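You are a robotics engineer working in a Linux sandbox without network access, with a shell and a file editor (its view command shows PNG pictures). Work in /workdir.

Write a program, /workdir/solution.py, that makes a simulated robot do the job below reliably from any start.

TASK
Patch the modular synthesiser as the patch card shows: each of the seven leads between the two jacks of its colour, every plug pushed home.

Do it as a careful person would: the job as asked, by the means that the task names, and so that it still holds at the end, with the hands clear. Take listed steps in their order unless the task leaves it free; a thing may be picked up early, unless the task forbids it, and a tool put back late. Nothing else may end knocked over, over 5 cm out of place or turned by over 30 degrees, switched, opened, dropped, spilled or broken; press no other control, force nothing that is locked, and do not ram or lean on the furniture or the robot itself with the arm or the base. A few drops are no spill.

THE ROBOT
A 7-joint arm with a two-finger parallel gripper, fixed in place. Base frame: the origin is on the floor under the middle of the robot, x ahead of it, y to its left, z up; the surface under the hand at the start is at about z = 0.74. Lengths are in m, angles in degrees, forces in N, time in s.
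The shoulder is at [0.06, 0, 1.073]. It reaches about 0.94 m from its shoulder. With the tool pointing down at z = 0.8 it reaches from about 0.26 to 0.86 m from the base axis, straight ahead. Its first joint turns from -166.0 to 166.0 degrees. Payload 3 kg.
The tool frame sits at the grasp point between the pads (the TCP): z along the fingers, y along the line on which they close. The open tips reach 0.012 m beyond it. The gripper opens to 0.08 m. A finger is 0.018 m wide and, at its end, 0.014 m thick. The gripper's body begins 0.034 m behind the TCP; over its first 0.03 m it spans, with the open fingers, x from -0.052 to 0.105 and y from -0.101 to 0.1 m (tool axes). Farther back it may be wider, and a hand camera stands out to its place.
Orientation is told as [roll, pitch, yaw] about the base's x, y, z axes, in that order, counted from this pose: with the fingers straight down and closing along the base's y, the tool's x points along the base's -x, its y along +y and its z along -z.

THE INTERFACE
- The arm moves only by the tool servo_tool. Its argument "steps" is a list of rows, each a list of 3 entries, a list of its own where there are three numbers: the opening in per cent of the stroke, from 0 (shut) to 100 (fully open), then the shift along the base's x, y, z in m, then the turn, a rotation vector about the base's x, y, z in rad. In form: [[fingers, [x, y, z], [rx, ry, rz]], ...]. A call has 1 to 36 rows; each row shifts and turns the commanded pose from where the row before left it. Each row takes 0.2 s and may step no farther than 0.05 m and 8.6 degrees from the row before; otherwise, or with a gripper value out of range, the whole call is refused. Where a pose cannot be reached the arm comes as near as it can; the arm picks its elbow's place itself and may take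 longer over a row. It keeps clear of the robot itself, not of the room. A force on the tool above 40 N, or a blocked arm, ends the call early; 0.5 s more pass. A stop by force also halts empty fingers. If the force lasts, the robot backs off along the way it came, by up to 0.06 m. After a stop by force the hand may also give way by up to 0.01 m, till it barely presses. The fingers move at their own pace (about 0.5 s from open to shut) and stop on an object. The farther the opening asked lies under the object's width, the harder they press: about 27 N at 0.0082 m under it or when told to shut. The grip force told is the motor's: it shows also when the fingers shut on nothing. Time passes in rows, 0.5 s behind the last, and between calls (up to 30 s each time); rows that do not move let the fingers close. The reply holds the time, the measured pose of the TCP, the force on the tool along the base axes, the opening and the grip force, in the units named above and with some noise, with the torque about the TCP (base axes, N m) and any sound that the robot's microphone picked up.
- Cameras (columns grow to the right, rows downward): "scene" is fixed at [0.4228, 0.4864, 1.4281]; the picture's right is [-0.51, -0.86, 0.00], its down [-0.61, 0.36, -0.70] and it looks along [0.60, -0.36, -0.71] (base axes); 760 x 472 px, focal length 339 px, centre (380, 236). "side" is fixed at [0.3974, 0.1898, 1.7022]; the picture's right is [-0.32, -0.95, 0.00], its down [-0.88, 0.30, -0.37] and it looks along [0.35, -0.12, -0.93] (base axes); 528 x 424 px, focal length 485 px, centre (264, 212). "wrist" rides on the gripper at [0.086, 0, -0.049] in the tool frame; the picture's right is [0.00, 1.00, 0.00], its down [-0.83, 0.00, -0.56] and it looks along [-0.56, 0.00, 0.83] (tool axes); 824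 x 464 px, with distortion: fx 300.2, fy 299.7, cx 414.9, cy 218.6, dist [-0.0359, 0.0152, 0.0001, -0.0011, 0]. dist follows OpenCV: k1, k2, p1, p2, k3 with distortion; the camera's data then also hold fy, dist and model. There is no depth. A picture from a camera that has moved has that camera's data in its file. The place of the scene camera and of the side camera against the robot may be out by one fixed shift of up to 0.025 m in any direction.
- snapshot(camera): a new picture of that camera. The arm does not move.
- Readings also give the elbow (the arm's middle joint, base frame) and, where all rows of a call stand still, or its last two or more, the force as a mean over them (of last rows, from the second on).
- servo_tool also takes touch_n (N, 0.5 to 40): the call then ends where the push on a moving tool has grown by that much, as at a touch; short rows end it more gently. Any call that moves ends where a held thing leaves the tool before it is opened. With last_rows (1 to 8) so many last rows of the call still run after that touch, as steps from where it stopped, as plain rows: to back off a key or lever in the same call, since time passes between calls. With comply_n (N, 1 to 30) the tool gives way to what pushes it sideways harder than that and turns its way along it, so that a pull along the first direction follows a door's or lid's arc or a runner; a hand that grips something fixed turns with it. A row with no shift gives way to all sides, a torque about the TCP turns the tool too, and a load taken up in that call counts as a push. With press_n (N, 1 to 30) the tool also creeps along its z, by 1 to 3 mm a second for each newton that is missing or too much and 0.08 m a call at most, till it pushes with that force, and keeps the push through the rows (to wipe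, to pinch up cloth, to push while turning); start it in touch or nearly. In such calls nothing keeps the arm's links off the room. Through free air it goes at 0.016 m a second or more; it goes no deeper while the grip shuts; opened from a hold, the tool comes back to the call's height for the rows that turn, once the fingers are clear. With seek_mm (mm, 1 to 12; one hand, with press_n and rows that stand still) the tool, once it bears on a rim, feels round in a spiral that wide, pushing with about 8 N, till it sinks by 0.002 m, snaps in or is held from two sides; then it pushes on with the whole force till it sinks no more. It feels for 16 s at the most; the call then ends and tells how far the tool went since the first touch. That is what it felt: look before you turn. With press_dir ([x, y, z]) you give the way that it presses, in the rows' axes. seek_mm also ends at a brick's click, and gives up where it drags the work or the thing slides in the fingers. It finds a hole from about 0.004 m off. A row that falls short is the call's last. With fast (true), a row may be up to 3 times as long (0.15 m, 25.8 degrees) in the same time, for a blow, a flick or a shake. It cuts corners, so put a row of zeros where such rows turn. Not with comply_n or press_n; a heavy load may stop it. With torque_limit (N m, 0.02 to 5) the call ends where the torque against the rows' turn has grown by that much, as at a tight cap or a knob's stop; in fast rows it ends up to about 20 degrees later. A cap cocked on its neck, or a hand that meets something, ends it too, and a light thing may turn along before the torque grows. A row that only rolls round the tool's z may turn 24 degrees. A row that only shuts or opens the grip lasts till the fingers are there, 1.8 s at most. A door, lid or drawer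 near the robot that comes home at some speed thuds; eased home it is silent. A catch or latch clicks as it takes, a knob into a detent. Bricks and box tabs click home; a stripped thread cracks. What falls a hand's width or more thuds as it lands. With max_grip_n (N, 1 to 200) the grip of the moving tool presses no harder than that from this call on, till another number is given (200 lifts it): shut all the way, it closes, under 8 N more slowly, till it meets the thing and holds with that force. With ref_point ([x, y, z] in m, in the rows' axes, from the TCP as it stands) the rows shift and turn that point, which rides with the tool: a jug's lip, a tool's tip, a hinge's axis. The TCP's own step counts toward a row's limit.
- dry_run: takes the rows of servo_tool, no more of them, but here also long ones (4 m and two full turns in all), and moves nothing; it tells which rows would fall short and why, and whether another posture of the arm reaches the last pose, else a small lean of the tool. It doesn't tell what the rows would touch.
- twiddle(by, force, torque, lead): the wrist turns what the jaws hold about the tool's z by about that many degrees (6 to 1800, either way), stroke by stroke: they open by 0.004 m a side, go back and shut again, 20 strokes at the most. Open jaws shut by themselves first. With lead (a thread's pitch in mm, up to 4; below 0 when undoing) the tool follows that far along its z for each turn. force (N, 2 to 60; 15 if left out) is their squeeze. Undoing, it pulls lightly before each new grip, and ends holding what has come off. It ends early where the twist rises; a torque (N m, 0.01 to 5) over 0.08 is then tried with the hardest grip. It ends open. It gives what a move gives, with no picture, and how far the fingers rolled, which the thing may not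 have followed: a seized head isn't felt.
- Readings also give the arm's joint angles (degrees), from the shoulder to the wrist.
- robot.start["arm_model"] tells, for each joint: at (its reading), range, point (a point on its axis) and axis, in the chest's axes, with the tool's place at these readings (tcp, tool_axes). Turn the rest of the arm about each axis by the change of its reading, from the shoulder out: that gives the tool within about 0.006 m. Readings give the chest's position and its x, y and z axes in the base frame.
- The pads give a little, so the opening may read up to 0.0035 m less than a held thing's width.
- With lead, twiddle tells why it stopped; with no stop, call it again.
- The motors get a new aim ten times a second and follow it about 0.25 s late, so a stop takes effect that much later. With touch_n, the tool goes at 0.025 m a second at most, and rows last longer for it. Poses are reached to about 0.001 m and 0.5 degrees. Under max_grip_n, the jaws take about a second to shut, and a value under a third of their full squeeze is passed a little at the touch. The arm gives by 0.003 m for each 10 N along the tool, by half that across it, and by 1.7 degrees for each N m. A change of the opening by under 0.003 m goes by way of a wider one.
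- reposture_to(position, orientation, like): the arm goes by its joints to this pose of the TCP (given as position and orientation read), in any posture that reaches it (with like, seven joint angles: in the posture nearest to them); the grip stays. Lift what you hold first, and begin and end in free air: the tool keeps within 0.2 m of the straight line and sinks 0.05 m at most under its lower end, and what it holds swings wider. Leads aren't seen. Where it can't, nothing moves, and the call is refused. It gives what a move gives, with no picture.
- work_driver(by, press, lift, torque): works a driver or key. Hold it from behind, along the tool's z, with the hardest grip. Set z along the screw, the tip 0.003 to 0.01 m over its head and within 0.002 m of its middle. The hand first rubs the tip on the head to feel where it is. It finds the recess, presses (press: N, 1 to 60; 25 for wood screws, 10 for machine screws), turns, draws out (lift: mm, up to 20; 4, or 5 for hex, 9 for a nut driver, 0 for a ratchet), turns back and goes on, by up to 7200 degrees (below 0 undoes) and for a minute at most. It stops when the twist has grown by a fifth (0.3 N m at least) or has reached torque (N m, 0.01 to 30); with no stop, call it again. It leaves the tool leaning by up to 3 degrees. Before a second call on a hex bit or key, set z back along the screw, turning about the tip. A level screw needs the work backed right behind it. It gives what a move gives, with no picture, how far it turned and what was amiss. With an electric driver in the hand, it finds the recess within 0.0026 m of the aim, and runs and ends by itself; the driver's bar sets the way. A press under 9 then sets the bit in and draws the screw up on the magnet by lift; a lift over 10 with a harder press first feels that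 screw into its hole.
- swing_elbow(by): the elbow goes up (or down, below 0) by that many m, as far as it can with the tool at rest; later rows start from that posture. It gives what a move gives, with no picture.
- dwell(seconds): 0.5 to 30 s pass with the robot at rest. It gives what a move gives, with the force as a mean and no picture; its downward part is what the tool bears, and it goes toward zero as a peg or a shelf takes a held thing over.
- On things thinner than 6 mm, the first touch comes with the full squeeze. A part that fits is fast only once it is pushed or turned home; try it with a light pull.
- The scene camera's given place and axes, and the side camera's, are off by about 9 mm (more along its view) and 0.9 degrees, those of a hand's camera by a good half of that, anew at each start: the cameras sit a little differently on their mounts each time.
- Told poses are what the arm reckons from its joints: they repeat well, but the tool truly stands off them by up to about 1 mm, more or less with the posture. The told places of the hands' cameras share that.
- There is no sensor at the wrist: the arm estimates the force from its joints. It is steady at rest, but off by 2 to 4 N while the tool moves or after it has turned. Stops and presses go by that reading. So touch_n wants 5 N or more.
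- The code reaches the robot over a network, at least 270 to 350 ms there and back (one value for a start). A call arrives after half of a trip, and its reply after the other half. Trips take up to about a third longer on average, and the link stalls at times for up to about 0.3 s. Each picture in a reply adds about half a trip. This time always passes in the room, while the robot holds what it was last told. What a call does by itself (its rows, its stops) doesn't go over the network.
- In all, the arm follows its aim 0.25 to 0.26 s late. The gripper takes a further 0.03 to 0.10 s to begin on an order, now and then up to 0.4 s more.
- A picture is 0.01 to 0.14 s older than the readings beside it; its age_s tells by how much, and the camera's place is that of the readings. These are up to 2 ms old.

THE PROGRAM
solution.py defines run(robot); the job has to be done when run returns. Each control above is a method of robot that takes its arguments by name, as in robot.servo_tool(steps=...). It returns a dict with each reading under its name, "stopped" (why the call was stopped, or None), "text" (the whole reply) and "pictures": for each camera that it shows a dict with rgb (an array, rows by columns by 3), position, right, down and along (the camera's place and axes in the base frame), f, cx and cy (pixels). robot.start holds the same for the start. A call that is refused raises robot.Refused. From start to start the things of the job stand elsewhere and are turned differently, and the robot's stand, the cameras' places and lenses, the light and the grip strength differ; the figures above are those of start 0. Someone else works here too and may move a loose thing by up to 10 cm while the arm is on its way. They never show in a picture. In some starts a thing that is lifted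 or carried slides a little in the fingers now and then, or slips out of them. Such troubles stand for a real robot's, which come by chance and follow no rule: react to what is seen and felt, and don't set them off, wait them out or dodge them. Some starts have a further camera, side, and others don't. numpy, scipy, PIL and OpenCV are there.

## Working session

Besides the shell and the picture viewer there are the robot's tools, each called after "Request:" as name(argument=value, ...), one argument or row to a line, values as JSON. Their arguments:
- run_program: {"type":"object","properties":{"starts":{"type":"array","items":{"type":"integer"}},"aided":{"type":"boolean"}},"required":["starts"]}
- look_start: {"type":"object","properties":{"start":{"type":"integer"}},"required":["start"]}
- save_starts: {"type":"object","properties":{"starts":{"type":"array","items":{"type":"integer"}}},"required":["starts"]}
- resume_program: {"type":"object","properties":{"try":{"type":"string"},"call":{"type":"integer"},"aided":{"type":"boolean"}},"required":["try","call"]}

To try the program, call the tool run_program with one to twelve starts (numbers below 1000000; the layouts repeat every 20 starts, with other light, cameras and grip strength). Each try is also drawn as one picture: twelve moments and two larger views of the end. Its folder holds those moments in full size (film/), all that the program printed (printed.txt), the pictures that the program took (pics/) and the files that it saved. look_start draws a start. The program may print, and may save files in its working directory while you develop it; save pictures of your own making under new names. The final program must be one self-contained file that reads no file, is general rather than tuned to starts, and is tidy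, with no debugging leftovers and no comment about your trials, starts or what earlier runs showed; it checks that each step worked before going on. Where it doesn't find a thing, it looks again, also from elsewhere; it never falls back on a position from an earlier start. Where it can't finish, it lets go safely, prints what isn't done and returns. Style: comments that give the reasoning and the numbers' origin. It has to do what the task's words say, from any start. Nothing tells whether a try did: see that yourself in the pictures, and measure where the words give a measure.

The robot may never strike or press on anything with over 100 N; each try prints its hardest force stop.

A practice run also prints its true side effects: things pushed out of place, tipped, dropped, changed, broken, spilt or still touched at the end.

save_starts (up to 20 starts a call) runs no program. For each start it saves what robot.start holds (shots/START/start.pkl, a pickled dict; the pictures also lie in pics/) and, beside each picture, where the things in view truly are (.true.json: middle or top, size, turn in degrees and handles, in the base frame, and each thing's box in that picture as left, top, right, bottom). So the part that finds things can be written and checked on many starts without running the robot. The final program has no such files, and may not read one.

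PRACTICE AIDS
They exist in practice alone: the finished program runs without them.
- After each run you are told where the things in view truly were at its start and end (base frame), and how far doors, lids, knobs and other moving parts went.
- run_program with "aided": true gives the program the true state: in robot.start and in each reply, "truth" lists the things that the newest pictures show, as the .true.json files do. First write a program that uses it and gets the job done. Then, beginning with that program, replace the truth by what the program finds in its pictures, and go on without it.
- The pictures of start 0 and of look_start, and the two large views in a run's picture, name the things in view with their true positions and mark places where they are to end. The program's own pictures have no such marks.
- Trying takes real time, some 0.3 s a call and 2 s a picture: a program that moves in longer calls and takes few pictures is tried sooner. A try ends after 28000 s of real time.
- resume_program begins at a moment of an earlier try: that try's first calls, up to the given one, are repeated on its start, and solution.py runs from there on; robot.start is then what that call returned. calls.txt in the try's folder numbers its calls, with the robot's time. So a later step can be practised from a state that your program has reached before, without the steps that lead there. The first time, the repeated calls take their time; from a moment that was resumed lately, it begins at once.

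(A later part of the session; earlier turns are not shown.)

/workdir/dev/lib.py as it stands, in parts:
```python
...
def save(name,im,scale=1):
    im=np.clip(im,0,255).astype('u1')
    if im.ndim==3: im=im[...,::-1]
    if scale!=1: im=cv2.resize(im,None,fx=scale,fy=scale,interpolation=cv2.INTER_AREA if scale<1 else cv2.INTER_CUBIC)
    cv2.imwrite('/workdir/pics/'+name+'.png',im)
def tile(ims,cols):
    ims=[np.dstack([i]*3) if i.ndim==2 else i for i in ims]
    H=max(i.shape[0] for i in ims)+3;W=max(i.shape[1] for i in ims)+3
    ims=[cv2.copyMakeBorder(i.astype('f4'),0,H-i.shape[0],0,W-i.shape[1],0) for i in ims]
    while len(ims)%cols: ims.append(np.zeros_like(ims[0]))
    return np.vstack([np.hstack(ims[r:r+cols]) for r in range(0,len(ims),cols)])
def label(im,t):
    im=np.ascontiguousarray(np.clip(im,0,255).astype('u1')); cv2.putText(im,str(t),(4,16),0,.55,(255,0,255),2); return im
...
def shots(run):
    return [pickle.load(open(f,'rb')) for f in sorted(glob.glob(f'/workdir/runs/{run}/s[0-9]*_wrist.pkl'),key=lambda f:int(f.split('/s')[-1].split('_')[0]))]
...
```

```bash
cd /workdir; cat dev/src/25_colour.py dev/src/30_card.py dev/src/50_arm.py; cat dev/debug.py dev/lib.py dev/e6.py dev/kin.py
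```

```text
# ---------------------------------------------------------------- colours
# A hue is (log red/green, log blue/green), less that of the panel's grey modules.  This takes
# out the light and the camera's cast; what is left was measured on the card and the leads.

HUES = {'red': (1.0, -0.07), 'orange': (0.57, -0.72), 'yellow': (0.15, -1.12), 'green': (-0.66, -0.57),
        'blue': (-0.44, 0.62), 'purple': (0.44, 0.8), 'pink': (0.5, 0.24)}
COLOURS = list(HUES)
WOOD = np.array([0.12, -0.22], np.float32)


def hue(rgb):
    logs = np.log(rgb + 6.0)                    # the offset keeps the grain of dark pixels down
    return logs[..., ::2] - logs[..., 1:2]


def measure_grey(views, panel):
    """The hue of the bare strip between the jack rows of the three grey modules."""
    strip = [[(u + step * MM, -19 * MM, 0.0) for step in range(-20, 21, 4)] for u in MODULE_US[[0, 2, 5]]]
    samples = np.concatenate([view.sample(panel.world(strip)).reshape(-1, 3) for view in views])
    return np.median(hue(samples[samples.min(1) > 20]), axis=0)


def classify(hues, background=WOOD):
    """For each hue, the lead whose colour lies in its direction from the background, and
    how far along: 0 for the background itself, 1 for the pure colour."""
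    ways = (np.array(list(HUES.values())) - background).astype(np.float32)
    along = (hues - background) @ (ways / norm(ways)[:, None]).T
    number = along.argmax(-1)
    return number, along.max(-1) / norm(ways)[number]


def coverage(hues, colour, background=WOOD):
    """How much of each pixel of a map of hues is of this lead: 0 to 1."""
    number, _ = classify(blur(hues, 1.0), background)
    way = np.array(HUES[colour] - background, np.float32)
    strength = (hues - background) @ way / (way @ way)
    return np.clip((strength - 0.2) / 0.55, 0, 1) * (number == COLOURS.index(colour))


# ---------------------------------------------------------------- the patch card
# An A3 sheet that stands at 60 degrees.  Its frame has the origin in the middle of the
# lower edge and v up the sheet.  It shows the modules as stripes and each jack as a dot.

CARD_SIZE = np.array([420, 297]) * MM
CARD_TILT = 60.0
CARD_STRIPE = 66 * MM
CARD_ROW_V = {'back': 209 * MM, 'front': 151 * MM}


def dot_point(jack):
    row, column = jack
    return np.array([(column - 5.5) * CARD_STRIPE / 2, CARD_ROW_V[row], 0.0])


def sketch_card(grid):
    """What any patch card shows; the dots' colours are left open."""
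    sketch = Sketch(grid, (235, 232, 222))
    for number, tint in enumerate(MODULE_TINTS):
        middle = ((number - 2.5) * CARD_STRIPE, 185 * MM)
        sketch.box(middle, (33.5 * MM, 81 * MM), 110)
        sketch.box(middle, (32.5 * MM, 80 * MM), 0.95 * np.array(tint))
    for jack in JACKS:
        sketch.disc(dot_point(jack), 8 * MM, 140)
    for entry in range(7):                      # the legend: a swatch and a line of text for each lead
        u, v = (-190 + 206 * (entry // 4)) * MM, (86 - 22 * (entry % 4)) * MM
        sketch.box((u, v), 8.5 * MM, 120)
        sketch.box((u + 96 * MM, v), (82 * MM, 4.5 * MM), 180)
    return sketch.image


def spot_card(view, panel):
    """(score, frame) of the best match of the card's sketch behind the synthesiser."""
    soft = blur(view.rgb, 0.7)

    def search(middle, pitch, slide, yaws, distances):
        v_range = (0.03, 0.225)                 # the synthesiser may hide the foot, the fingers the top
        pattern = blur(sketch_card(Grid((-0.204, 0.204), v_range, pitch)), 0.8)
        points = Grid((-0.204 - slide, 0.204 + slide), v_range, pitch).points()
        best = (-1.0, None)
        for yaw in middle.yaw + yaws:
            for distance in distances:
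                plane = Frame.facing(middle.origin + distance * heading(yaw), yaw, CARD_TILT)
                scores = cv2.matchTemplate(view.sample(plane.world(points), soft), pattern, cv2.TM_CCOEFF_NORMED)
                score, column, _ = peak(scores)
                if score > best[0]:
                    best = (score, Frame(plane.world([column * pitch - slide, 0, 0]), plane.axes))
        return best

    behind = Frame.facing(raised(panel.origin, TABLE_Z), panel.yaw)
    _, card = search(behind, 6 * MM, 0.21, np.arange(-30, 31, 3), np.arange(0.07, 0.34, 0.009))
    return search(card, 3 * MM, 0.012, np.arange(-3, 4), np.arange(-8, 9, 2) * MM)


# ---------------------------------------------------------------- the arm

SHOULDER = np.array([0.06, 0.0, 1.073])
WRIST_CAMERA = np.array([0.086, 0.0, -0.049])   # in the tool frame
STROKE = 80 * MM


class Pose:
    """A place of the TCP with the tool's yaw and lean (see attitude)."""

    def __init__(self, position, yaw, lean):
        self.position, self.lean = np.array(position, float), lean
        # The last joint lets the tool turn from -119 to 209 degrees off the arm's own
        # direction.  Counting the yaw within that span makes every turn go the open way round.
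        middle = bearing(self.position - SHOULDER) + 45.0
        self.yaw = middle + wrap(yaw - middle)

    @classmethod
    def placing(cls, tool_point, target, yaw, lean):
        """The pose that brings a point of the tool frame to the target."""
        return cls(target - attitude(yaw, lean) @ tool_point, yaw, lean)

    @property
    def frame(self):
        return Frame(self.position, attitude(self.yaw, self.lean))

    def shifted(self, shift):
        return Pose(self.position + shift, self.yaw, self.lean)

    def at_height(self, z):
        return Pose(raised(self.position, z), self.yaw, self.lean)

    def towards(self, goal, step=0.045, swing=8.0):
        """Evenly spaced poses up to and including the goal; the defaults fit servo_tool's rows."""
        angle = np.hypot(goal.yaw - self.yaw, goal.lean - self.lean)
        count = int(max(norm(goal.position - self.position) / step, angle / swing)) + 1
        return [Pose(self.position + share * (goal.position - self.position), self.yaw + share * (goal.yaw - self.yaw),
                     self.lean + share * (goal.lean - self.lean)) for share in np.arange(1, count + 1) / count]


class Arm:
    """Moves in absolute poses, always reckoned from the last reading, so that errors don't add up."""

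    def __init__(self, robot):
        self.robot = robot
        self.reading = robot.start
        self.opening = min(robot.start['width'], STROKE)
        self.mount = np.zeros(6)

    @property
    def tool(self):
        turned = Rotation.from_euler('xyz', self.reading['orientation'], degrees=True).as_matrix()
        return Frame(self.reading['position'], turned @ FINGERS_DOWN)

    @property
    def pose(self):
        tool = self.tool
        yaw = bearing(tool.axes[:, 1]) - 90.0
        return Pose(tool.origin, yaw, np.degrees(np.arctan2(-tool.axes[:, 2] @ heading(yaw), -tool.axes[2, 2])))

    def _row(self, shift=(0, 0, 0), rotation=(0, 0, 0)):
        return [100 * self.opening / STROKE, [float(x) for x in shift], [float(x) for x in rotation]]

    def _rows(self, goals, step, swing):
        rows, pose, frame = [], self.pose, self.tool
        for goal in goals:
            for pose in pose.towards(goal, step, swing):
                rotation = Rotation.from_matrix(pose.frame.axes @ frame.axes.T).as_rotvec()
                rows.append(self._row(pose.position - frame.origin, rotation))
                frame = pose.frame
        return rows

    def _run(self, rows, **options):
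        for first in range(0, len(rows), 36):
            self.reading = self.robot.servo_tool(steps=rows[first:first + 36], **options)
            if self.reading['stopped']:
                return False
        return True

    def move(self, *goals, step=0.045, swing=7.5, **options):
        return self._run(self._rows(goals, step, swing), **options)

    def fingers(self, opening):
        self.opening = opening
        self._run([self._row()] * 3)

    def look(self):
        return View(self.robot.snapshot(camera='wrist')['pictures']['wrist']).mounted(self.mount)


# ---- development wrapper
import pickle as _pickle, time as _time, traceback as _tb
np.set_printoptions(precision=4, suppress=True, linewidth=200)
_KNOWN = ('t','position','orientation','contact_force','ft_torque','width','gripper_force','joint angles','elbow','chest position','chest axes','stops so far','mean force','truth')
_log = open('log.txt', 'w', buffering=1)
_print = print
def print(*a, **k):
    _print(*a, file=_log, **k)
class _Logged:
    def __init__(s, robot):
        s._r = robot; s.start = robot.start; s.Refused = robot.Refused; s.n = 0; s.calls = 0; s.last = robot.start; s.t0 = _time.time(); s.truth = None
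    def __getattr__(s, name):
        f = getattr(s._r, name)
        def call(**k):
            t = _time.time(); r = f(**k); s.calls += 1
            if name == 'snapshot':
                cam = k['camera']; s.truth = r.get('truth')
                _pickle.dump(dict(pic=r['pictures'][cam], r={a: b for a, b in s.last.items() if a != 'pictures'}, truth=s.truth), open('s%03d_%s.pkl' % (s.calls, cam), 'wb'))
                print('   #%d snap %s' % (s.calls, cam))
            elif 'position' in r and name != 'dry_run':
                s.last = r
                extra = [l[:150] for l in r['text'].split('\n') if l.split(':')[0] not in _KNOWN and not l.startswith('joints allow')]
                print('   #%d %s[%s] t=%.1f w=%.0f p=%s o=%s f=%s g=%.4f q=%s e=%s %s %s' % (s.calls, name[:5], len(k.get('steps', [])), r['t'], _time.time() - s.t0, r['position'], r['orientation'], r.get('mean force', r['contact_force']), r['width'], [round(q) for q in r['joint angles']], [round(q, 2) for q in r['elbow']], {a: b for a, b in k.items() if a != 'steps'} or '', extra or ''))
            else:
                print('   #%d %s %s' % (s.calls, name, r['text'][:300].replace('\n', ' | ')))
            return r
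        return call
_inner = run
def run(robot):
    global _ROBOT
    _ROBOT = _Logged(robot)
    try:
        _inner(_ROBOT)
    except Exception:
        print(_tb.format_exc()); _print(_tb.format_exc()[-600:])
    _print('END wall %.0f calls %d' % (_time.time() - _ROBOT.t0, _ROBOT.calls))
import glob,pickle,json,sys,time
for _f in sorted(glob.glob('/workdir/dev/src/*.py')): exec(compile(open(_f).read(),_f,'exec'))
def start(k): return pickle.load(open(f'/workdir/shots/{k}/start.pkl','rb'))
def save(name,im,scale=1):
    im=np.clip(im,0,255).astype('u1')
    if im.ndim==3: im=im[...,::-1]
    if scale!=1: im=cv2.resize(im,None,fx=scale,fy=scale,interpolation=cv2.INTER_AREA if scale<1 else cv2.INTER_CUBIC)
    cv2.imwrite('/workdir/pics/'+name+'.png',im)
def tile(ims,cols):
    ims=[np.dstack([i]*3) if i.ndim==2 else i for i in ims]
    H=max(i.shape[0] for i in ims)+3;W=max(i.shape[1] for i in ims)+3
    ims=[cv2.copyMakeBorder(i.astype('f4'),0,H-i.shape[0],0,W-i.shape[1],0) for i in ims]
    while len(ims)%cols: ims.append(np.zeros_like(ims[0]))
    return np.vstack([np.hstack(ims[r:r+cols]) for r in range(0,len(ims),cols)])
def label(im,t):
    im=np.ascontiguousarray(np.clip(im,0,255).astype('u1')); cv2.putText(im,str(t),(4,16),0,.55,(255,0,255),2); return im
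np.set_printoptions(precision=4,suppress=True,linewidth=200)
def shots(run):
    return [pickle.load(open(f,'rb')) for f in sorted(glob.glob(f'/workdir/runs/{run}/s[0-9]*_wrist.pkl'),key=lambda f:int(f.split('/s')[-1].split('_')[0]))]
def shot(run,n,cam='wrist'): return pickle.load(open(f'/workdir/runs/{run}/s{n:03d}_{cam}.pkl','rb'))
def toolof(r): return Frame(r['position'],Rotation.from_euler('xyz', r['orientation'], degrees=True).as_matrix()@FINGERS_DOWN)
def run(robot):
    arm=Arm(robot)
    sc,P=max((spot_panel(View(p)) for c,p in robot.start['pictures'].items() if c!='side'),key=lambda x:x[0])
    print(sc,P.origin,P.yaw)
    arm.opening=0.02
    def cam(u,v,h,yaw,lean):
        arm.move(Pose.placing(WRIST_CAMERA,P.world([u*MM,v*MM,h*MM]),P.yaw+yaw,lean)); return arm.look()
    v=cam(0,-300,330,0,-22)
    sc,P=spot_panel(v); print(sc,P.origin,P.yaw)
    cam(-200,-200,330,20,10)
    cam(-260,-80,310,30,10)
    cam(-100,-120,170,-45,5)
    cam(0,-120,170,0,10)
    cam(100,-120,170,45,5)
    cam(260,-80,310,-30,10)
    cam(200,-200,330,-20,10)
    cam(0,-170,100,0,-20)
    for u,yaw in ((-42,20),(126,0),(-126,0),(-42,-15)):
        arm.move(Pose(P.world([u*MM*.5,-0.27,0.06]),P.yaw+yaw,45))
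        arm.move(Pose(P.world([u*MM,-0.06,0.13]),P.yaw+yaw,-45))
        arm.move(Pose(P.world([u*MM,-0.054,0.095]),P.yaw+yaw,-45))
        if u>0 or yaw>0: arm.look()
        arm.move(Pose(P.world([u*MM,-0.054,0.03]),P.yaw+yaw,-45))
        arm.move(Pose(P.world([u*MM,-0.14,0.11]),P.yaw+yaw,-45))
exec(open('/workdir/dev/lib.py').read())
M=start(0)['arm_model']; CH=np.array([0,0,1.073])
def fk(q,links=False):
    R=np.eye(3);t=np.zeros(3);L=[]
    for a,p,d in zip(np.array(M['axis']),np.array(M['point']),np.radians(np.array(q)-M['at'])):
        L.append(R@p+t+CH); r=Rotation.from_rotvec(a/norm(a)*d).as_matrix(); t=R@(p-r@p)+t; R=R@r
    f=Frame(R@np.array(M['tcp'])+t+CH,R@np.array(M['tool_axes']).T)
    return (f,L) if links else f
RG=np.array(M['range'])
def ik(pose,like):
    F=pose.frame; like=np.clip(like,RG[:,0]+1,RG[:,1]-1)
    def r(q): f=fk(q); return np.r_[(f.origin-F.origin)*1000,np.degrees(Rotation.from_matrix(f.axes@F.axes.T).as_rotvec())*3,(q-like)*.02]
    s=least_squares(r,like,bounds=RG.T); return s.x,norm(s.fun[:6])
if __name__=='__main__':
  for x in (.6,.73):
    for u in (-.15,.15):
      for yaw in (0,20):
        a=Pose((x-.15,-u,.93),yaw,-20); b=Pose((x-.12,-u,.93),yaw,-45); az=bearing(a.position-SHOULDER)
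        qa,ea=ik(a,[az,0,0,150,0,10,az-yaw]); qb,eb=ik(b,[az,5,15,145,130,15,-135+az-yaw])
        qc,ec=ik(Pose((x-.054,-u,.81),yaw,-45),qb)
        path=np.array([fk(qa+s*(qb-qa)).origin for s in np.linspace(0,1,11)]); dev=path-np.linspace(path[0],path[-1],11)
        print(x,u,yaw,qa.round(),qb.round(),qc.round(),np.round([ea,eb,ec],1),dev[norm(dev).argmax()].round(2),fk(qc,1)[1][3].round(2))
```

```bash
cd /workdir; ls pics | head -80; ls runs/008_start1 runs/006_start0 runs/005_start0; cat shots/0/pics/000_scene.true.json | head -c 2500; cat dev/t7.py dev/t8.py
```

```text
a.png
b.png
m_scene0.png
m_scene1.png
m_side0.png
m_side1.png
top.png
z.png
runs/005_start0:
calls.txt
film
film.png
pics
printed.txt
s000_wrist.pkl
s001_wrist.pkl
s002_wrist.pkl
s003_scene.pkl
s004_wrist.pkl
s005_scene.pkl
s006_wrist.pkl
s007_scene.pkl
s008_wrist.pkl
s009_scene.pkl
s010_wrist.pkl
s011_wrist.pkl
s012_scene.pkl
s013_wrist.pkl
s014_wrist.pkl
s015_wrist.pkl
s016_scene.pkl
s017_wrist.pkl
s018_scene.pkl
s019_side.pkl
solution.py

runs/006_start0:
calls.txt
film
film.png
pics
printed.txt
s000_wrist.pkl
s001_wrist.pkl
s002_wrist.pkl
s003_wrist.pkl
s004_wrist.pkl
s005_wrist.pkl
s006_wrist.pkl
s007_wrist.pkl
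s008_wrist.pkl
s009_wrist.pkl
s010_wrist.pkl
s011_wrist.pkl
s012_wrist.pkl
s013_wrist.pkl
s014_wrist.pkl
solution.py

runs/008_start1:
calls.txt
film
film.png
pics
printed.txt
s002_wrist.pkl
s004_wrist.pkl
s006_wrist.pkl
s008_wrist.pkl
s010_wrist.pkl
s012_wrist.pkl
s014_wrist.pkl
s016_wrist.pkl
s018_wrist.pkl
s022_wrist.pkl
s028_wrist.pkl
solution.py
{"time_s": 0.0, "things": [{"name": "red modular lead", "centre": [0.846, 0.308, 0.743], "corners": [[0.819, 0.374, 0.742], [0.839, 0.222, 0.745], [0.88, 0.229, 0.745], [0.851, 0.377, 0.742]], "top_z": 0.745, "box": [320, 276, 380, 323]}, {"name": "red patch plug", "centre": [0.843, 0.2, 0.745], "size": [0.01, 0.01, 0.05], "yaw": 166.0, "tilt": 90, "foot_top_z": [0.74, 0.75], "box": [379, 276, 395, 288]}, {"name": "red patch plug", "centre": [0.884, 0.207, 0.745], "size": [0.01, 0.01, 0.05], "yaw": 171.0, "tilt": 90, "foot_top_z": [0.74, 0.75], "box": [368, 267, 383, 278]}, {"name": "blue modular lead", "centre": [0.76, 0.362, 0.743], "corners": [[0.733, 0.28, 0.745], [0.774, 0.277, 0.745], [0.781, 0.427, 0.742], [0.742, 0.425, 0.742]], "top_z": 0.745, "box": [311, 316, 383, 363]}, {"name": "blue patch plug", "centre": [0.731, 0.257, 0.745], "size": [0.01, 0.01, 0.05], "yaw": 5.0, "tilt": 90, "foot_top_z": [0.74, 0.75], "box": [382, 322, 402, 333]}, {"name": "blue patch plug", "centre": [0.772, 0.254, 0.745], "size": [0.01, 0.01, 0.05], "yaw": 155.0, "tilt": 90, "foot_top_z": [0.74, 0.75], "box": [374, 308, 393, 318]}, {"name": "pink modular lead", "centre": [0.652, 0.361, 0.743], "corners": [[0.615, 0.284, 0.745], [0.656, 0.275, 0.745], [0.68, 0.424, 0.742], [0.641, 0.426, 0.742]], "top_z": 0.745, "box": [333, 358, 412, 407]}, {"name": "pink patch plug", "centre": [0.61, 0.261, 0.745], "size": [0.01, 0.01, 0.05], "yaw": -1.0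, "tilt": 90, "foot_top_z": [0.74, 0.75], "box": [412, 369, 435, 379]}, {"name": "pink patch plug", "centre": [0.651, 0.253, 0.745], "size": [0.01, 0.01, 0.05], "yaw": 148.0, "tilt": 90, "foot_top_z": [0.74, 0.75], "box": [403, 350, 426, 360]}, {"name": "yellow modular lead", "centre": [0.504, 0.237, 0.743], "corners": [[0.456, 0.165, 0.745], [0.495, 0.151, 0.745], [0.539, 0.298, 0.742], [0.507, 0.307, 0.742]], "top_z": 0.745, "box": [428, 393, 514, 439]}, {"name": "yellow patch plug", "centre": [0.448, 0.144, 0.745], "size": [0.01, 0.01, 0.05], "yaw": -10.0, "tilt": 90, "foot_top_z": [0.74, 0.75], "box": [513, 410, 539, 419]}, {"name": "yellow patch plug", "centre": [0.487, 0.129, 0.745], "size": [0.01, 0.01, 0.05], "yaw": 45.0, "tilt": 90, "foot_top_z": [0.74, 0.75], "box": [503, 388, 528, 396]}, {"name": "green modular lead", "centre": [0.798, -0.346, 0.743], "corners": [[0.773, -0.264, 0.745], [0.782, -0.412, 0.742], [0.813, -0.416, 0.742], [0.815, -0.262, 0.745]], "top_z": 0.745, "box": [525, 204, 567, 230]}, {"name": "green patchexec(open('/workdir/dev/lib.py').read())
ims=[]
for f in sorted(glob.glob('/workdir/runs/00[56]_start0/s*_wrist*.pkl')):
    d=pickle.load(open(f,'rb'))
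    if d['r']['width']<0.012:
        print(f,d['r']['position'],d['r']['orientation'])
        ims.append(label(cv2.resize(d['pic']['rgb'][230:440,350:465],None,fx=3,fy=3,interpolation=cv2.INTER_CUBIC),f[-25:-10]))
save('a',tile(ims[:10],5))
exec(open('/workdir/dev/lib.py').read())
cal=pickle.load(open('/workdir/dev/cal8.pkl','rb'))
ims=[]
for k in (1,2,10):
    S=shots(f'008_start{k}'); P=Frame(*cal[k][:2]); V=[View(s['pic']).mounted(cal[k][2]) for s in S]
    grey=measure_grey(V[3:6],P); print(grey)
    T=Frame.facing(raised(P.origin,0.744),P.yaw)
    G=Grid((-.55,0),(-.35,.25),1*MM); v=V[1]
    im=v.sample(T.world(G.points())); h=hue(im)-grey
    out=np.zeros_like(im)
    for c,rgb in zip(COLOURS,[(255,0,0),(255,128,0),(255,255,0),(0,255,0),(0,80,255),(160,0,255),(255,150,200)]):
        out+=coverage(h,c)[...,None]*np.array(rgb,'f4')
    ims+=[im,out,norm(h-WOOD)*1000]
save('a',tile(ims,3))
```

View /workdir/start0/pics/000_scene.png

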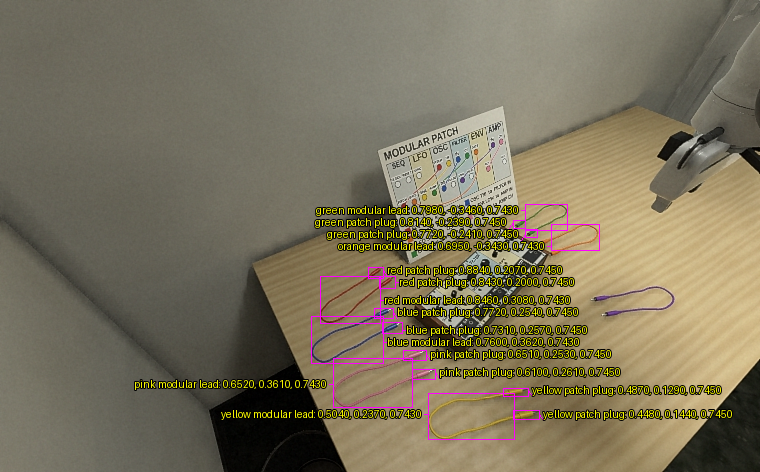

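View /workdir/pics/top.png

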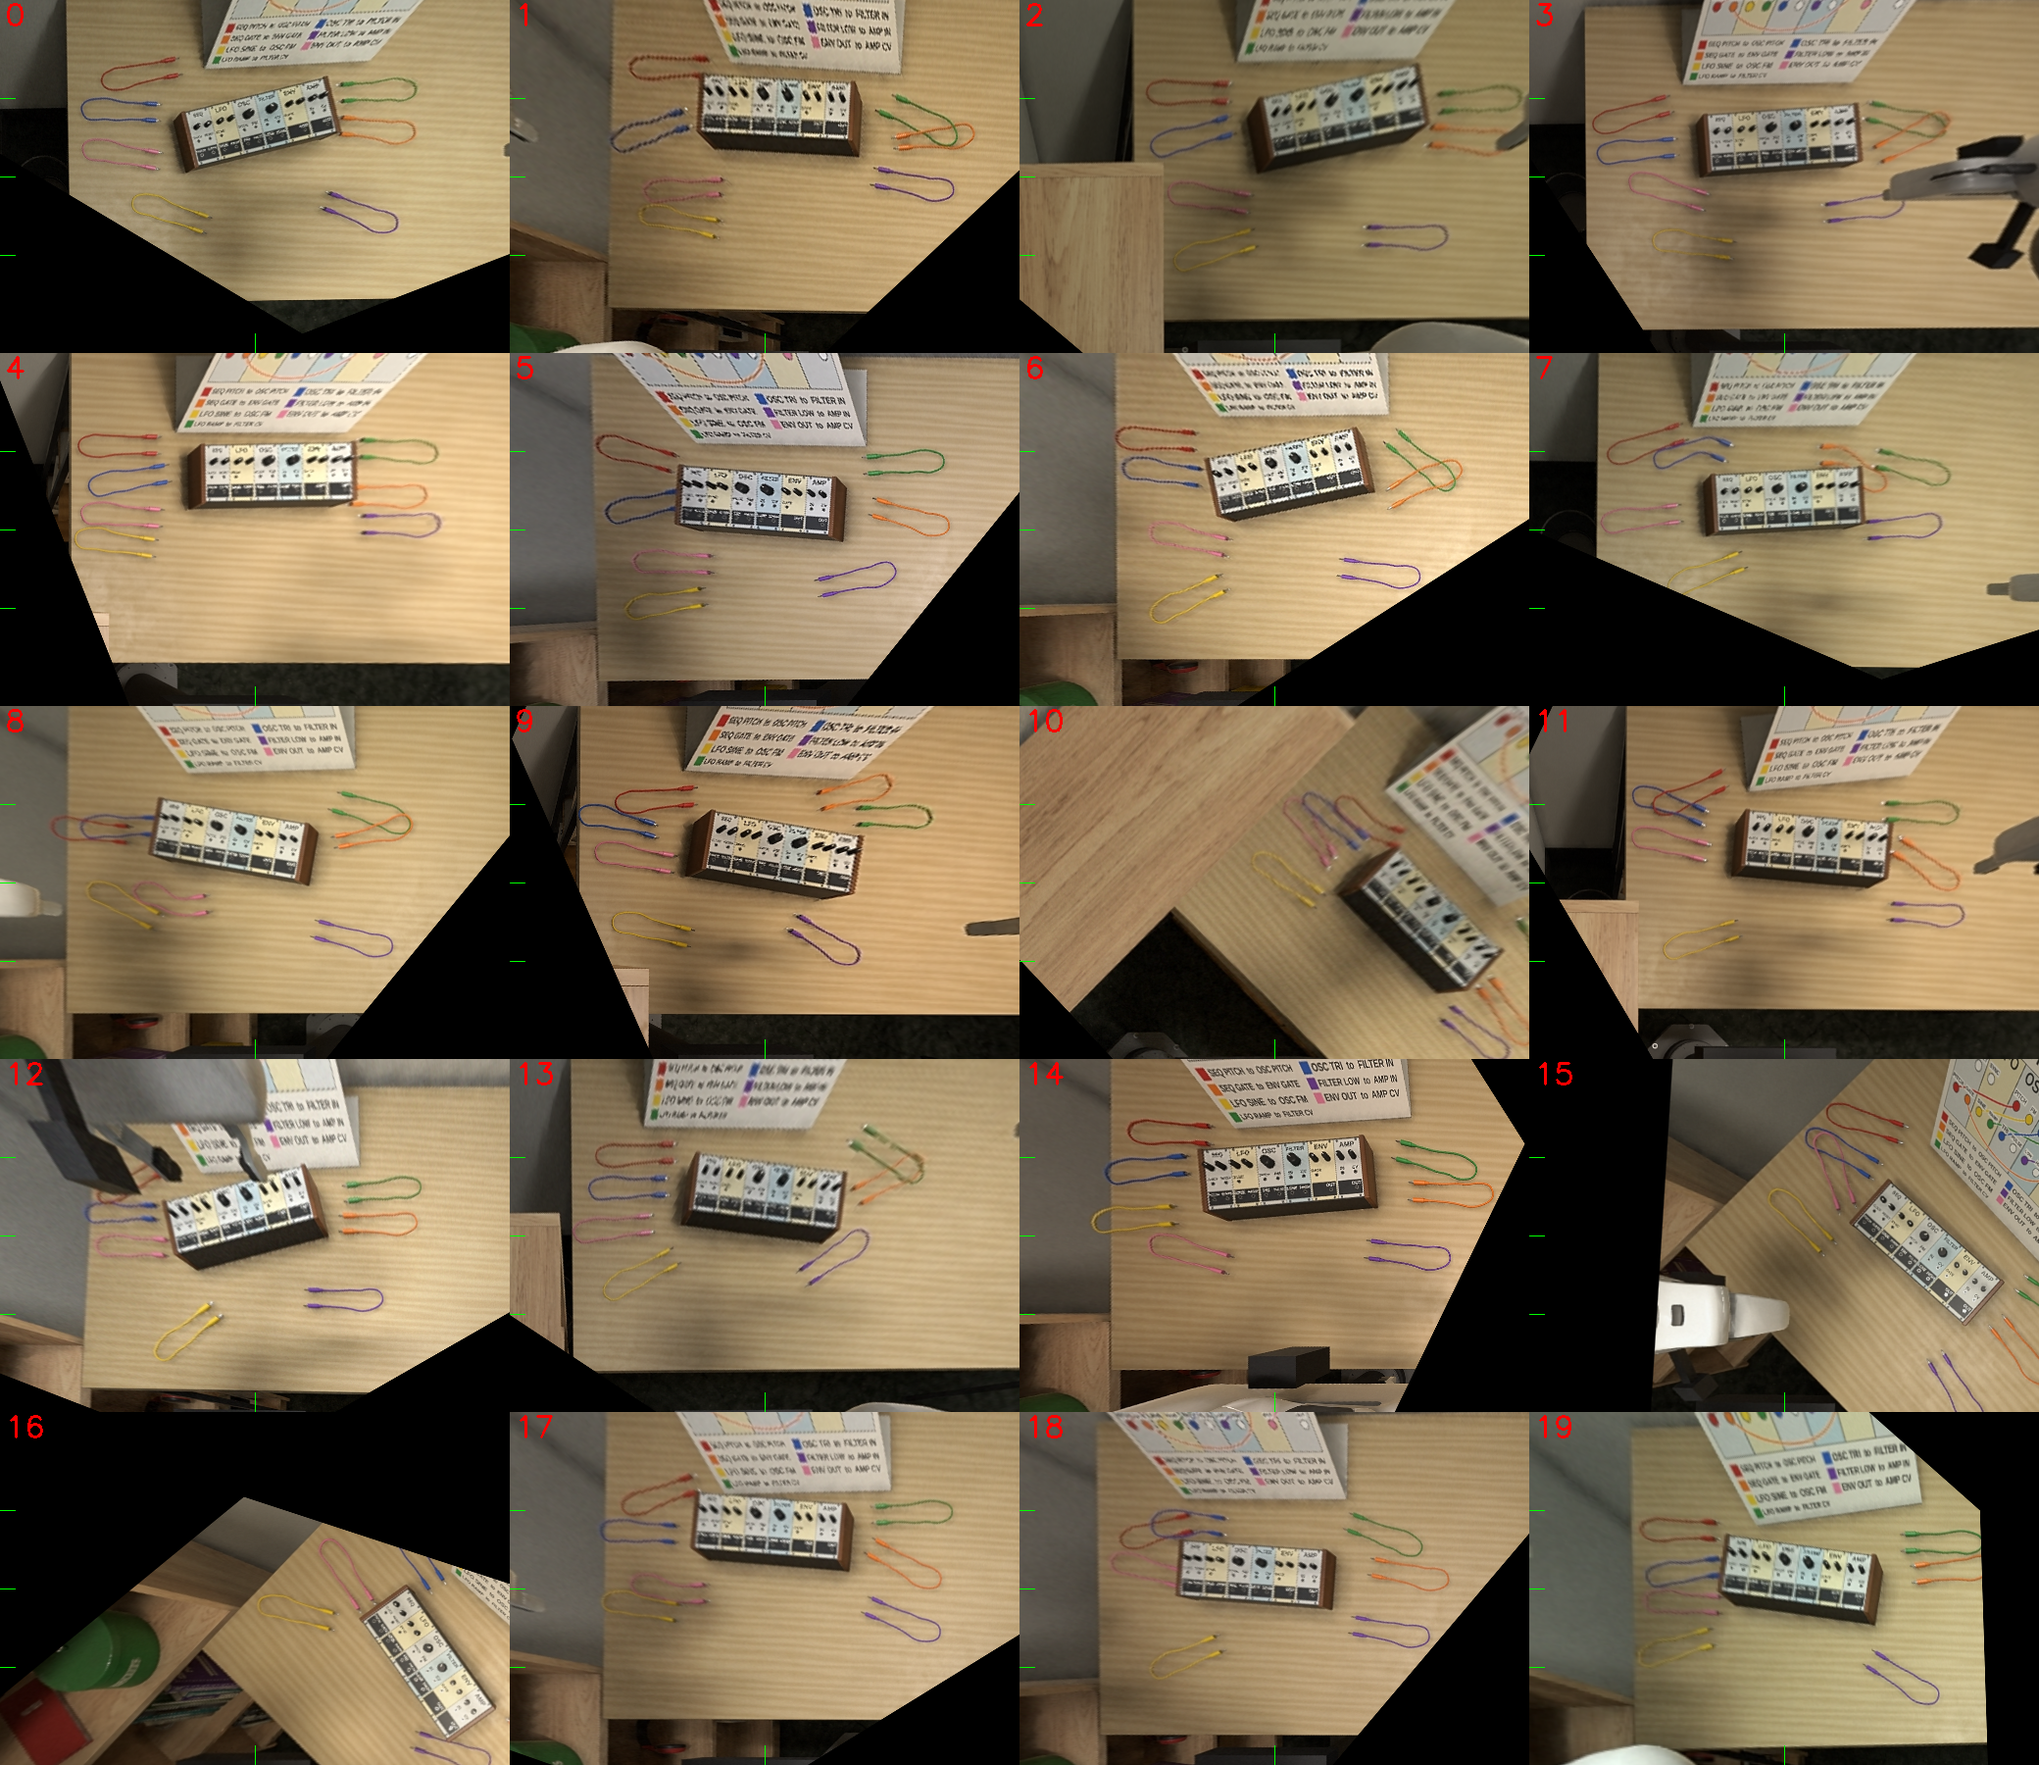

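```bash
cd /workdir; cat > dev/t9.py <<'E'
exec(open('/workdir/dev/lib.py').read())
ims=[]
for k in (1,10):
    S=shots(f'008_start{k}')
    for i in (0,1,2,6,7,9): ims.append(label(S[i]['pic']['rgb'],f'{k}:{i}'))
save('a',tile(ims,3),0.75)
E
python3 dev/t9.py; cat runs/008_start1/printed.txt | head -50; ls runs/009_start9
```

```text
0.73413426 [ 0.732  -0.0606  0.79  ] -4.0
   #1 servo[5] t=4.8 w=5 p=[0.5303, -0.0474, 1.1068] o=[0.0, -21.8, -3.9] f=[2.2, 0.6, 0.9] g=0.0197 q=[7, -25, -13, 146, -8, 37, 4] e=[0.0, -0.03, 1.39]  
   #2 snap wrist
0.75605315 [ 0.717  -0.0733  0.79  ] -1.0
   #3 servo[6] t=8.8 w=9 p=[0.5922, 0.1559, 1.0567] o=[-0.1, 9.8, 19.0] f=[-0.4, -0.9, -0.6] g=0.0197 q=[20, 8, -3, 109, 0, 73, -3] e=[0.18, 0.04, 1.37]  
   #4 snap wrist
   #5 servo[4] t=11.0 w=11 p=[0.7086, 0.2249, 1.0374] o=[0.0, 10.3, 29.0] f=[-0.2, -1.9, -0.7] g=0.0197 q=[20, 34, -1, 73, -1, 83, -9] e=[0.29, 0.08, 1.29]  
   #6 snap wrist
   #7 servo[11] t=14.6 w=13 p=[0.6561, -0.0302, 0.9023] o=[0.1, 5.0, -46.3] f=[1.9, 2.7, 1.9] g=0.0197 q=[13, 23, -17, 114, 14, 48, 34] e=[0.26, 0.02, 1.33]  
   #8 snap wrist
   #9 servo[7] t=17.4 w=15 p=[0.6728, -0.0727, 0.897] o=[-0.1, 9.9, -0.5] f=[-0.4, 2.2, 0.0] g=0.0197 q=[4, 29, -12, 103, 5, 58, -10] e=[0.29, -0.0, 1.31]  
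   #10 snap wrist
   #11 servo[6] t=20.0 w=17 p=[0.6533, -0.1142, 0.9042] o=[0.1, 4.7, 43.8] f=[0.3, -0.7, -0.3] g=0.0197 q=[-4, 23, -7, 113, -1, 47, -53] e=[0.26, -0.02, 1.33]  
   #12 snap wrist
   #13 servo[10] t=23.4 w=20 p=[0.6977, -0.3708, 1.0369] o=[-0.1, 10.1, -31.3] f=[0.8, 2.8, 1.0] g=0.0197 q=[-22, 52, -19, 44, 14, 96, -3] e=[0.33, -0.14, 1.21]  
   #14 snap wrist
   #15 servo[4] t=25.9 w=21 p=[0.5837, -0.2977, 1.0573] o=[0.1, 9.9, -21.0] f=[1.8, 0.7, 1.5] g=0.0197 q=[-11, 17, -21, 98, 4, 76, -12] e=[0.22, -0.06, 1.35]  
   #16 snap wrist
   #17 servo[7] t=28.7 w=23 p=[0.6456, -0.0733, 0.8729] o=[-0.3, -19.7, -0.9] f=[2.5, 0.1, 1.8] g=0.0197 q=[-2, 20, -3, 132, 16, 8, -19] e=[0.25, -0.01, 1.34]  
   #18 snap wrist
   #19 servo[10] t=32.1 w=25 p=[0.4472, -0.0464, 0.8503] o=[0.2, 44.5, 19.2] f=[-1.7, 0.8, -2.2] g=0.0197 q=[11, 21, -12, 128, -10, 74, -14] e=[0.25, 0.02, 1.34]  
   #20 servo[12] t=35.4 w=26 p=[0.6572, -0.0304, 0.9192] o=[-0.1, -44.7, 19.1] f=[1.6, -0.3, 0.5] g=0.0197 q=[-22, 18, 24, 124, 112, 8, -130] e=[0.23, -0.03, 1.35]  
   #21 servo[1] t=36.5 w=27 p=[0.664, -0.0306, 0.8857] o=[0.2, -45.2, 19.0] f=[1.5, 0.6, 1.6] g=0.0197 q=[-20, 23, 20, 121, 120, 10, -140] e=[0.25, -0.04, 1.33]  
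   #22 snap wrist
   #23 servo[2] t=38.4 w=28 p=[0.664, -0.031, 0.8188] o=[-0.2, -44.7, 19.2] f=[1.0, -0.4, 2.7] g=0.0197 q=[-15, 32, 14, 117, 132, 14, -154] e=[0.29, -0.04, 1.3]  
   #24 servo[3] t=40.0 w=29 p=[0.5764, -0.0284, 0.9003] o=[0.0, -45.1, 18.6] f=[0.8, -0.1, 1.9] g=0.0197 q=[-19, 9, 17, 138, 128, 15, -145] e=[0.19, -0.02, 1.37]  
   #25 servo[13] t=43.8 w=30 p=[0.4469, -0.1312, 0.8503] o=[0.3, 45.1, -1.1] f=[-0.1, -0.1, -2.1] g=0.0197 q=[-4, 24, -11, 122, -6, 78, -11] e=[0.26, -0.03, 1.33]  
   #26 servo[13] t=47.6 w=31 p=[0.6549, -0.1992, 0.9209] o=[0.0, -45.0, -1.4] f=[2.1, 2.3, 3.7] g=0.0197 q=[-74, 42, 66, 128, 53, -23, -87] e=[0.2, -0.21, 1.29]  
   #27 servo[1] t=48.7 w=31 p=[0.662, -0.1978, 0.8846] o=[0.0, -45.0, -0.7] f=[1.7, 0.5, 2.2] g=0.0197 q=[-72, 49, 64, 126, 47, -26, -87] e=[0.21, -0.23, 1.25]  
   #28 snap wrist
   #29 servo[2] t=50.5 w=33 p=[0.6601, -0.1985, 0.8199] o=[0.1, -45.0, -0.7] f=[2.2, 0.1, 2.0] g=0.0197 q=[-70, 61, 60, 124, 36, -32, -85] e=[0.23, -0.26, 1.19]  
   #30 servo[3] t=52.8 w=34 p=[0.5758, -0.1973, 0.9011] o=[-0.1, -45.1, -1.4] f=[1.5, 0.9, 2.7] g=0.0197 q=[-89, 44, 73, 145, 35, -29, -75] e=[0.14, -0.24, 1.28]  
   #31 servo[13] t=57.2 w=35 p=[0.4476, -0.0059, 0.8492] o=[0.1, 44.9, -0.8] f=[0.4, 1.0, 0.0] g=0.0197 q=[-8, 22, 7, 125, -2, 78, 2] e=[0.25, -0.02, 1.33]  
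   #32 servo[12] t=60.8 w=37 p=[0.6585, 0.0542, 0.9195] o=[0.2, -44.7, -0.9] f=[2.6, 0.5, 0.9] g=0.0197 q=[44, 27, -44, 139, -24, -26, 37] e=[0.24, 0.09, 1.33]  
   #33 servo[1] t=61.8 w=37 p=[0.6652, 0.0544, 0.8851] o=[-0.2, -45.1, -1.1] f=[1.1, 1.2, 1.8] g=0.0197 q=[42, 34, -42, 136, -21, -30, 38] e=[0.27, 0.11, 1.3]  
   #34 servo[2] t=63.4 w=38 p=[0.6661, 0.0531, 0.8467] o=[-0.3, -45.1, -1.1] f=[2.7, 1.8, 2.7] g=0.0197 q=[23, 35, -17, 135, 1, -33, 13] e=[0.29, 0.07, 1.29]  ['out of reach, approached as far as the arm can: row 2 (row 2: joint 6 at its end (1 is at the shoulder); short by 0.026 m and 0.0 degrees)']
   #35 servo[3] t=64.4 w=38 p=[0.6546, 0.0539, 0.855] o=[0.3, -44.8, -1.4] f=[1.6, 0.6, 2.0] g=0.0197 q=[26, 33, -20, 138, -2, -33, 16] e=[0.28, 0.08, 1.3]  ['out of reach, approached as far as the arm can: row 1 (row 1: joint 6 at its end (1 is at the shoulder); short by 0.02 m and 0.0 degrees)']
   #36 servo[13] t=67.9 w=39 p=[0.448, -0.0475, 0.8504] o=[0.3, 45.1, -15.6] f=[-1.2, 2.3, -0.9] g=0.0197 q=[-6, 22, -4, 125, 6, 78, 2] e=[0.25, -0.02, 1.33]  
   #37 servo[13] t=71.4 w=41 p=[0.6569, -0.0306, 0.9203] o=[0.5, -44.4, -16.4] f=[2.0, 2.3, 2.4] g=0.0197 q=[51, 34, -61, 138, -34, -25, 60] e=[0.25, 0.12, 1.31]  
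   #38 servo[1] t=72.5 w=41 p=[0.6636, -0.0306, 0.8852] o=[-0.7, -45.4, -15.4] f=[2.7, 2.1, 4.0] g=0.0197 q=[49, 42, -58, 136, -29, -29, 60] e=[0.27, 0.14, 1.28]  
   #39 servo[2] t=73.9 w=42 p=[0.6646, -0.0303, 0.8211] o=[0.1, -45.1, -16.4] f=[1.5, 2.4, 3.1] g=0.0197 q=[29, 42, -29, 134, 3, -33, 27] e=[0.31, 0.09, 1.26]  
   #40 servo[3] t=75.0 w=42 p=[0.6645, -0.0298, 0.8207] o=[0.1, -45.1, -16.5] f=[1.9, 2.2, 3.0] g=0.0197 q=[29, 42, -29, 134, 3, -33, 27] e=[0.31, 0.09, 1.26]  ['out of reach, approached as far as the arm can: row 1 (row 1: joint 6 at its end (1 is at the shoulder); short by 0.039 m and 0.0 degrees)']
END wall 42 calls 40
calls.txt
film
film.png
log.txt
pics
printed.txt
s002_wrist.pkl
solution.py
```

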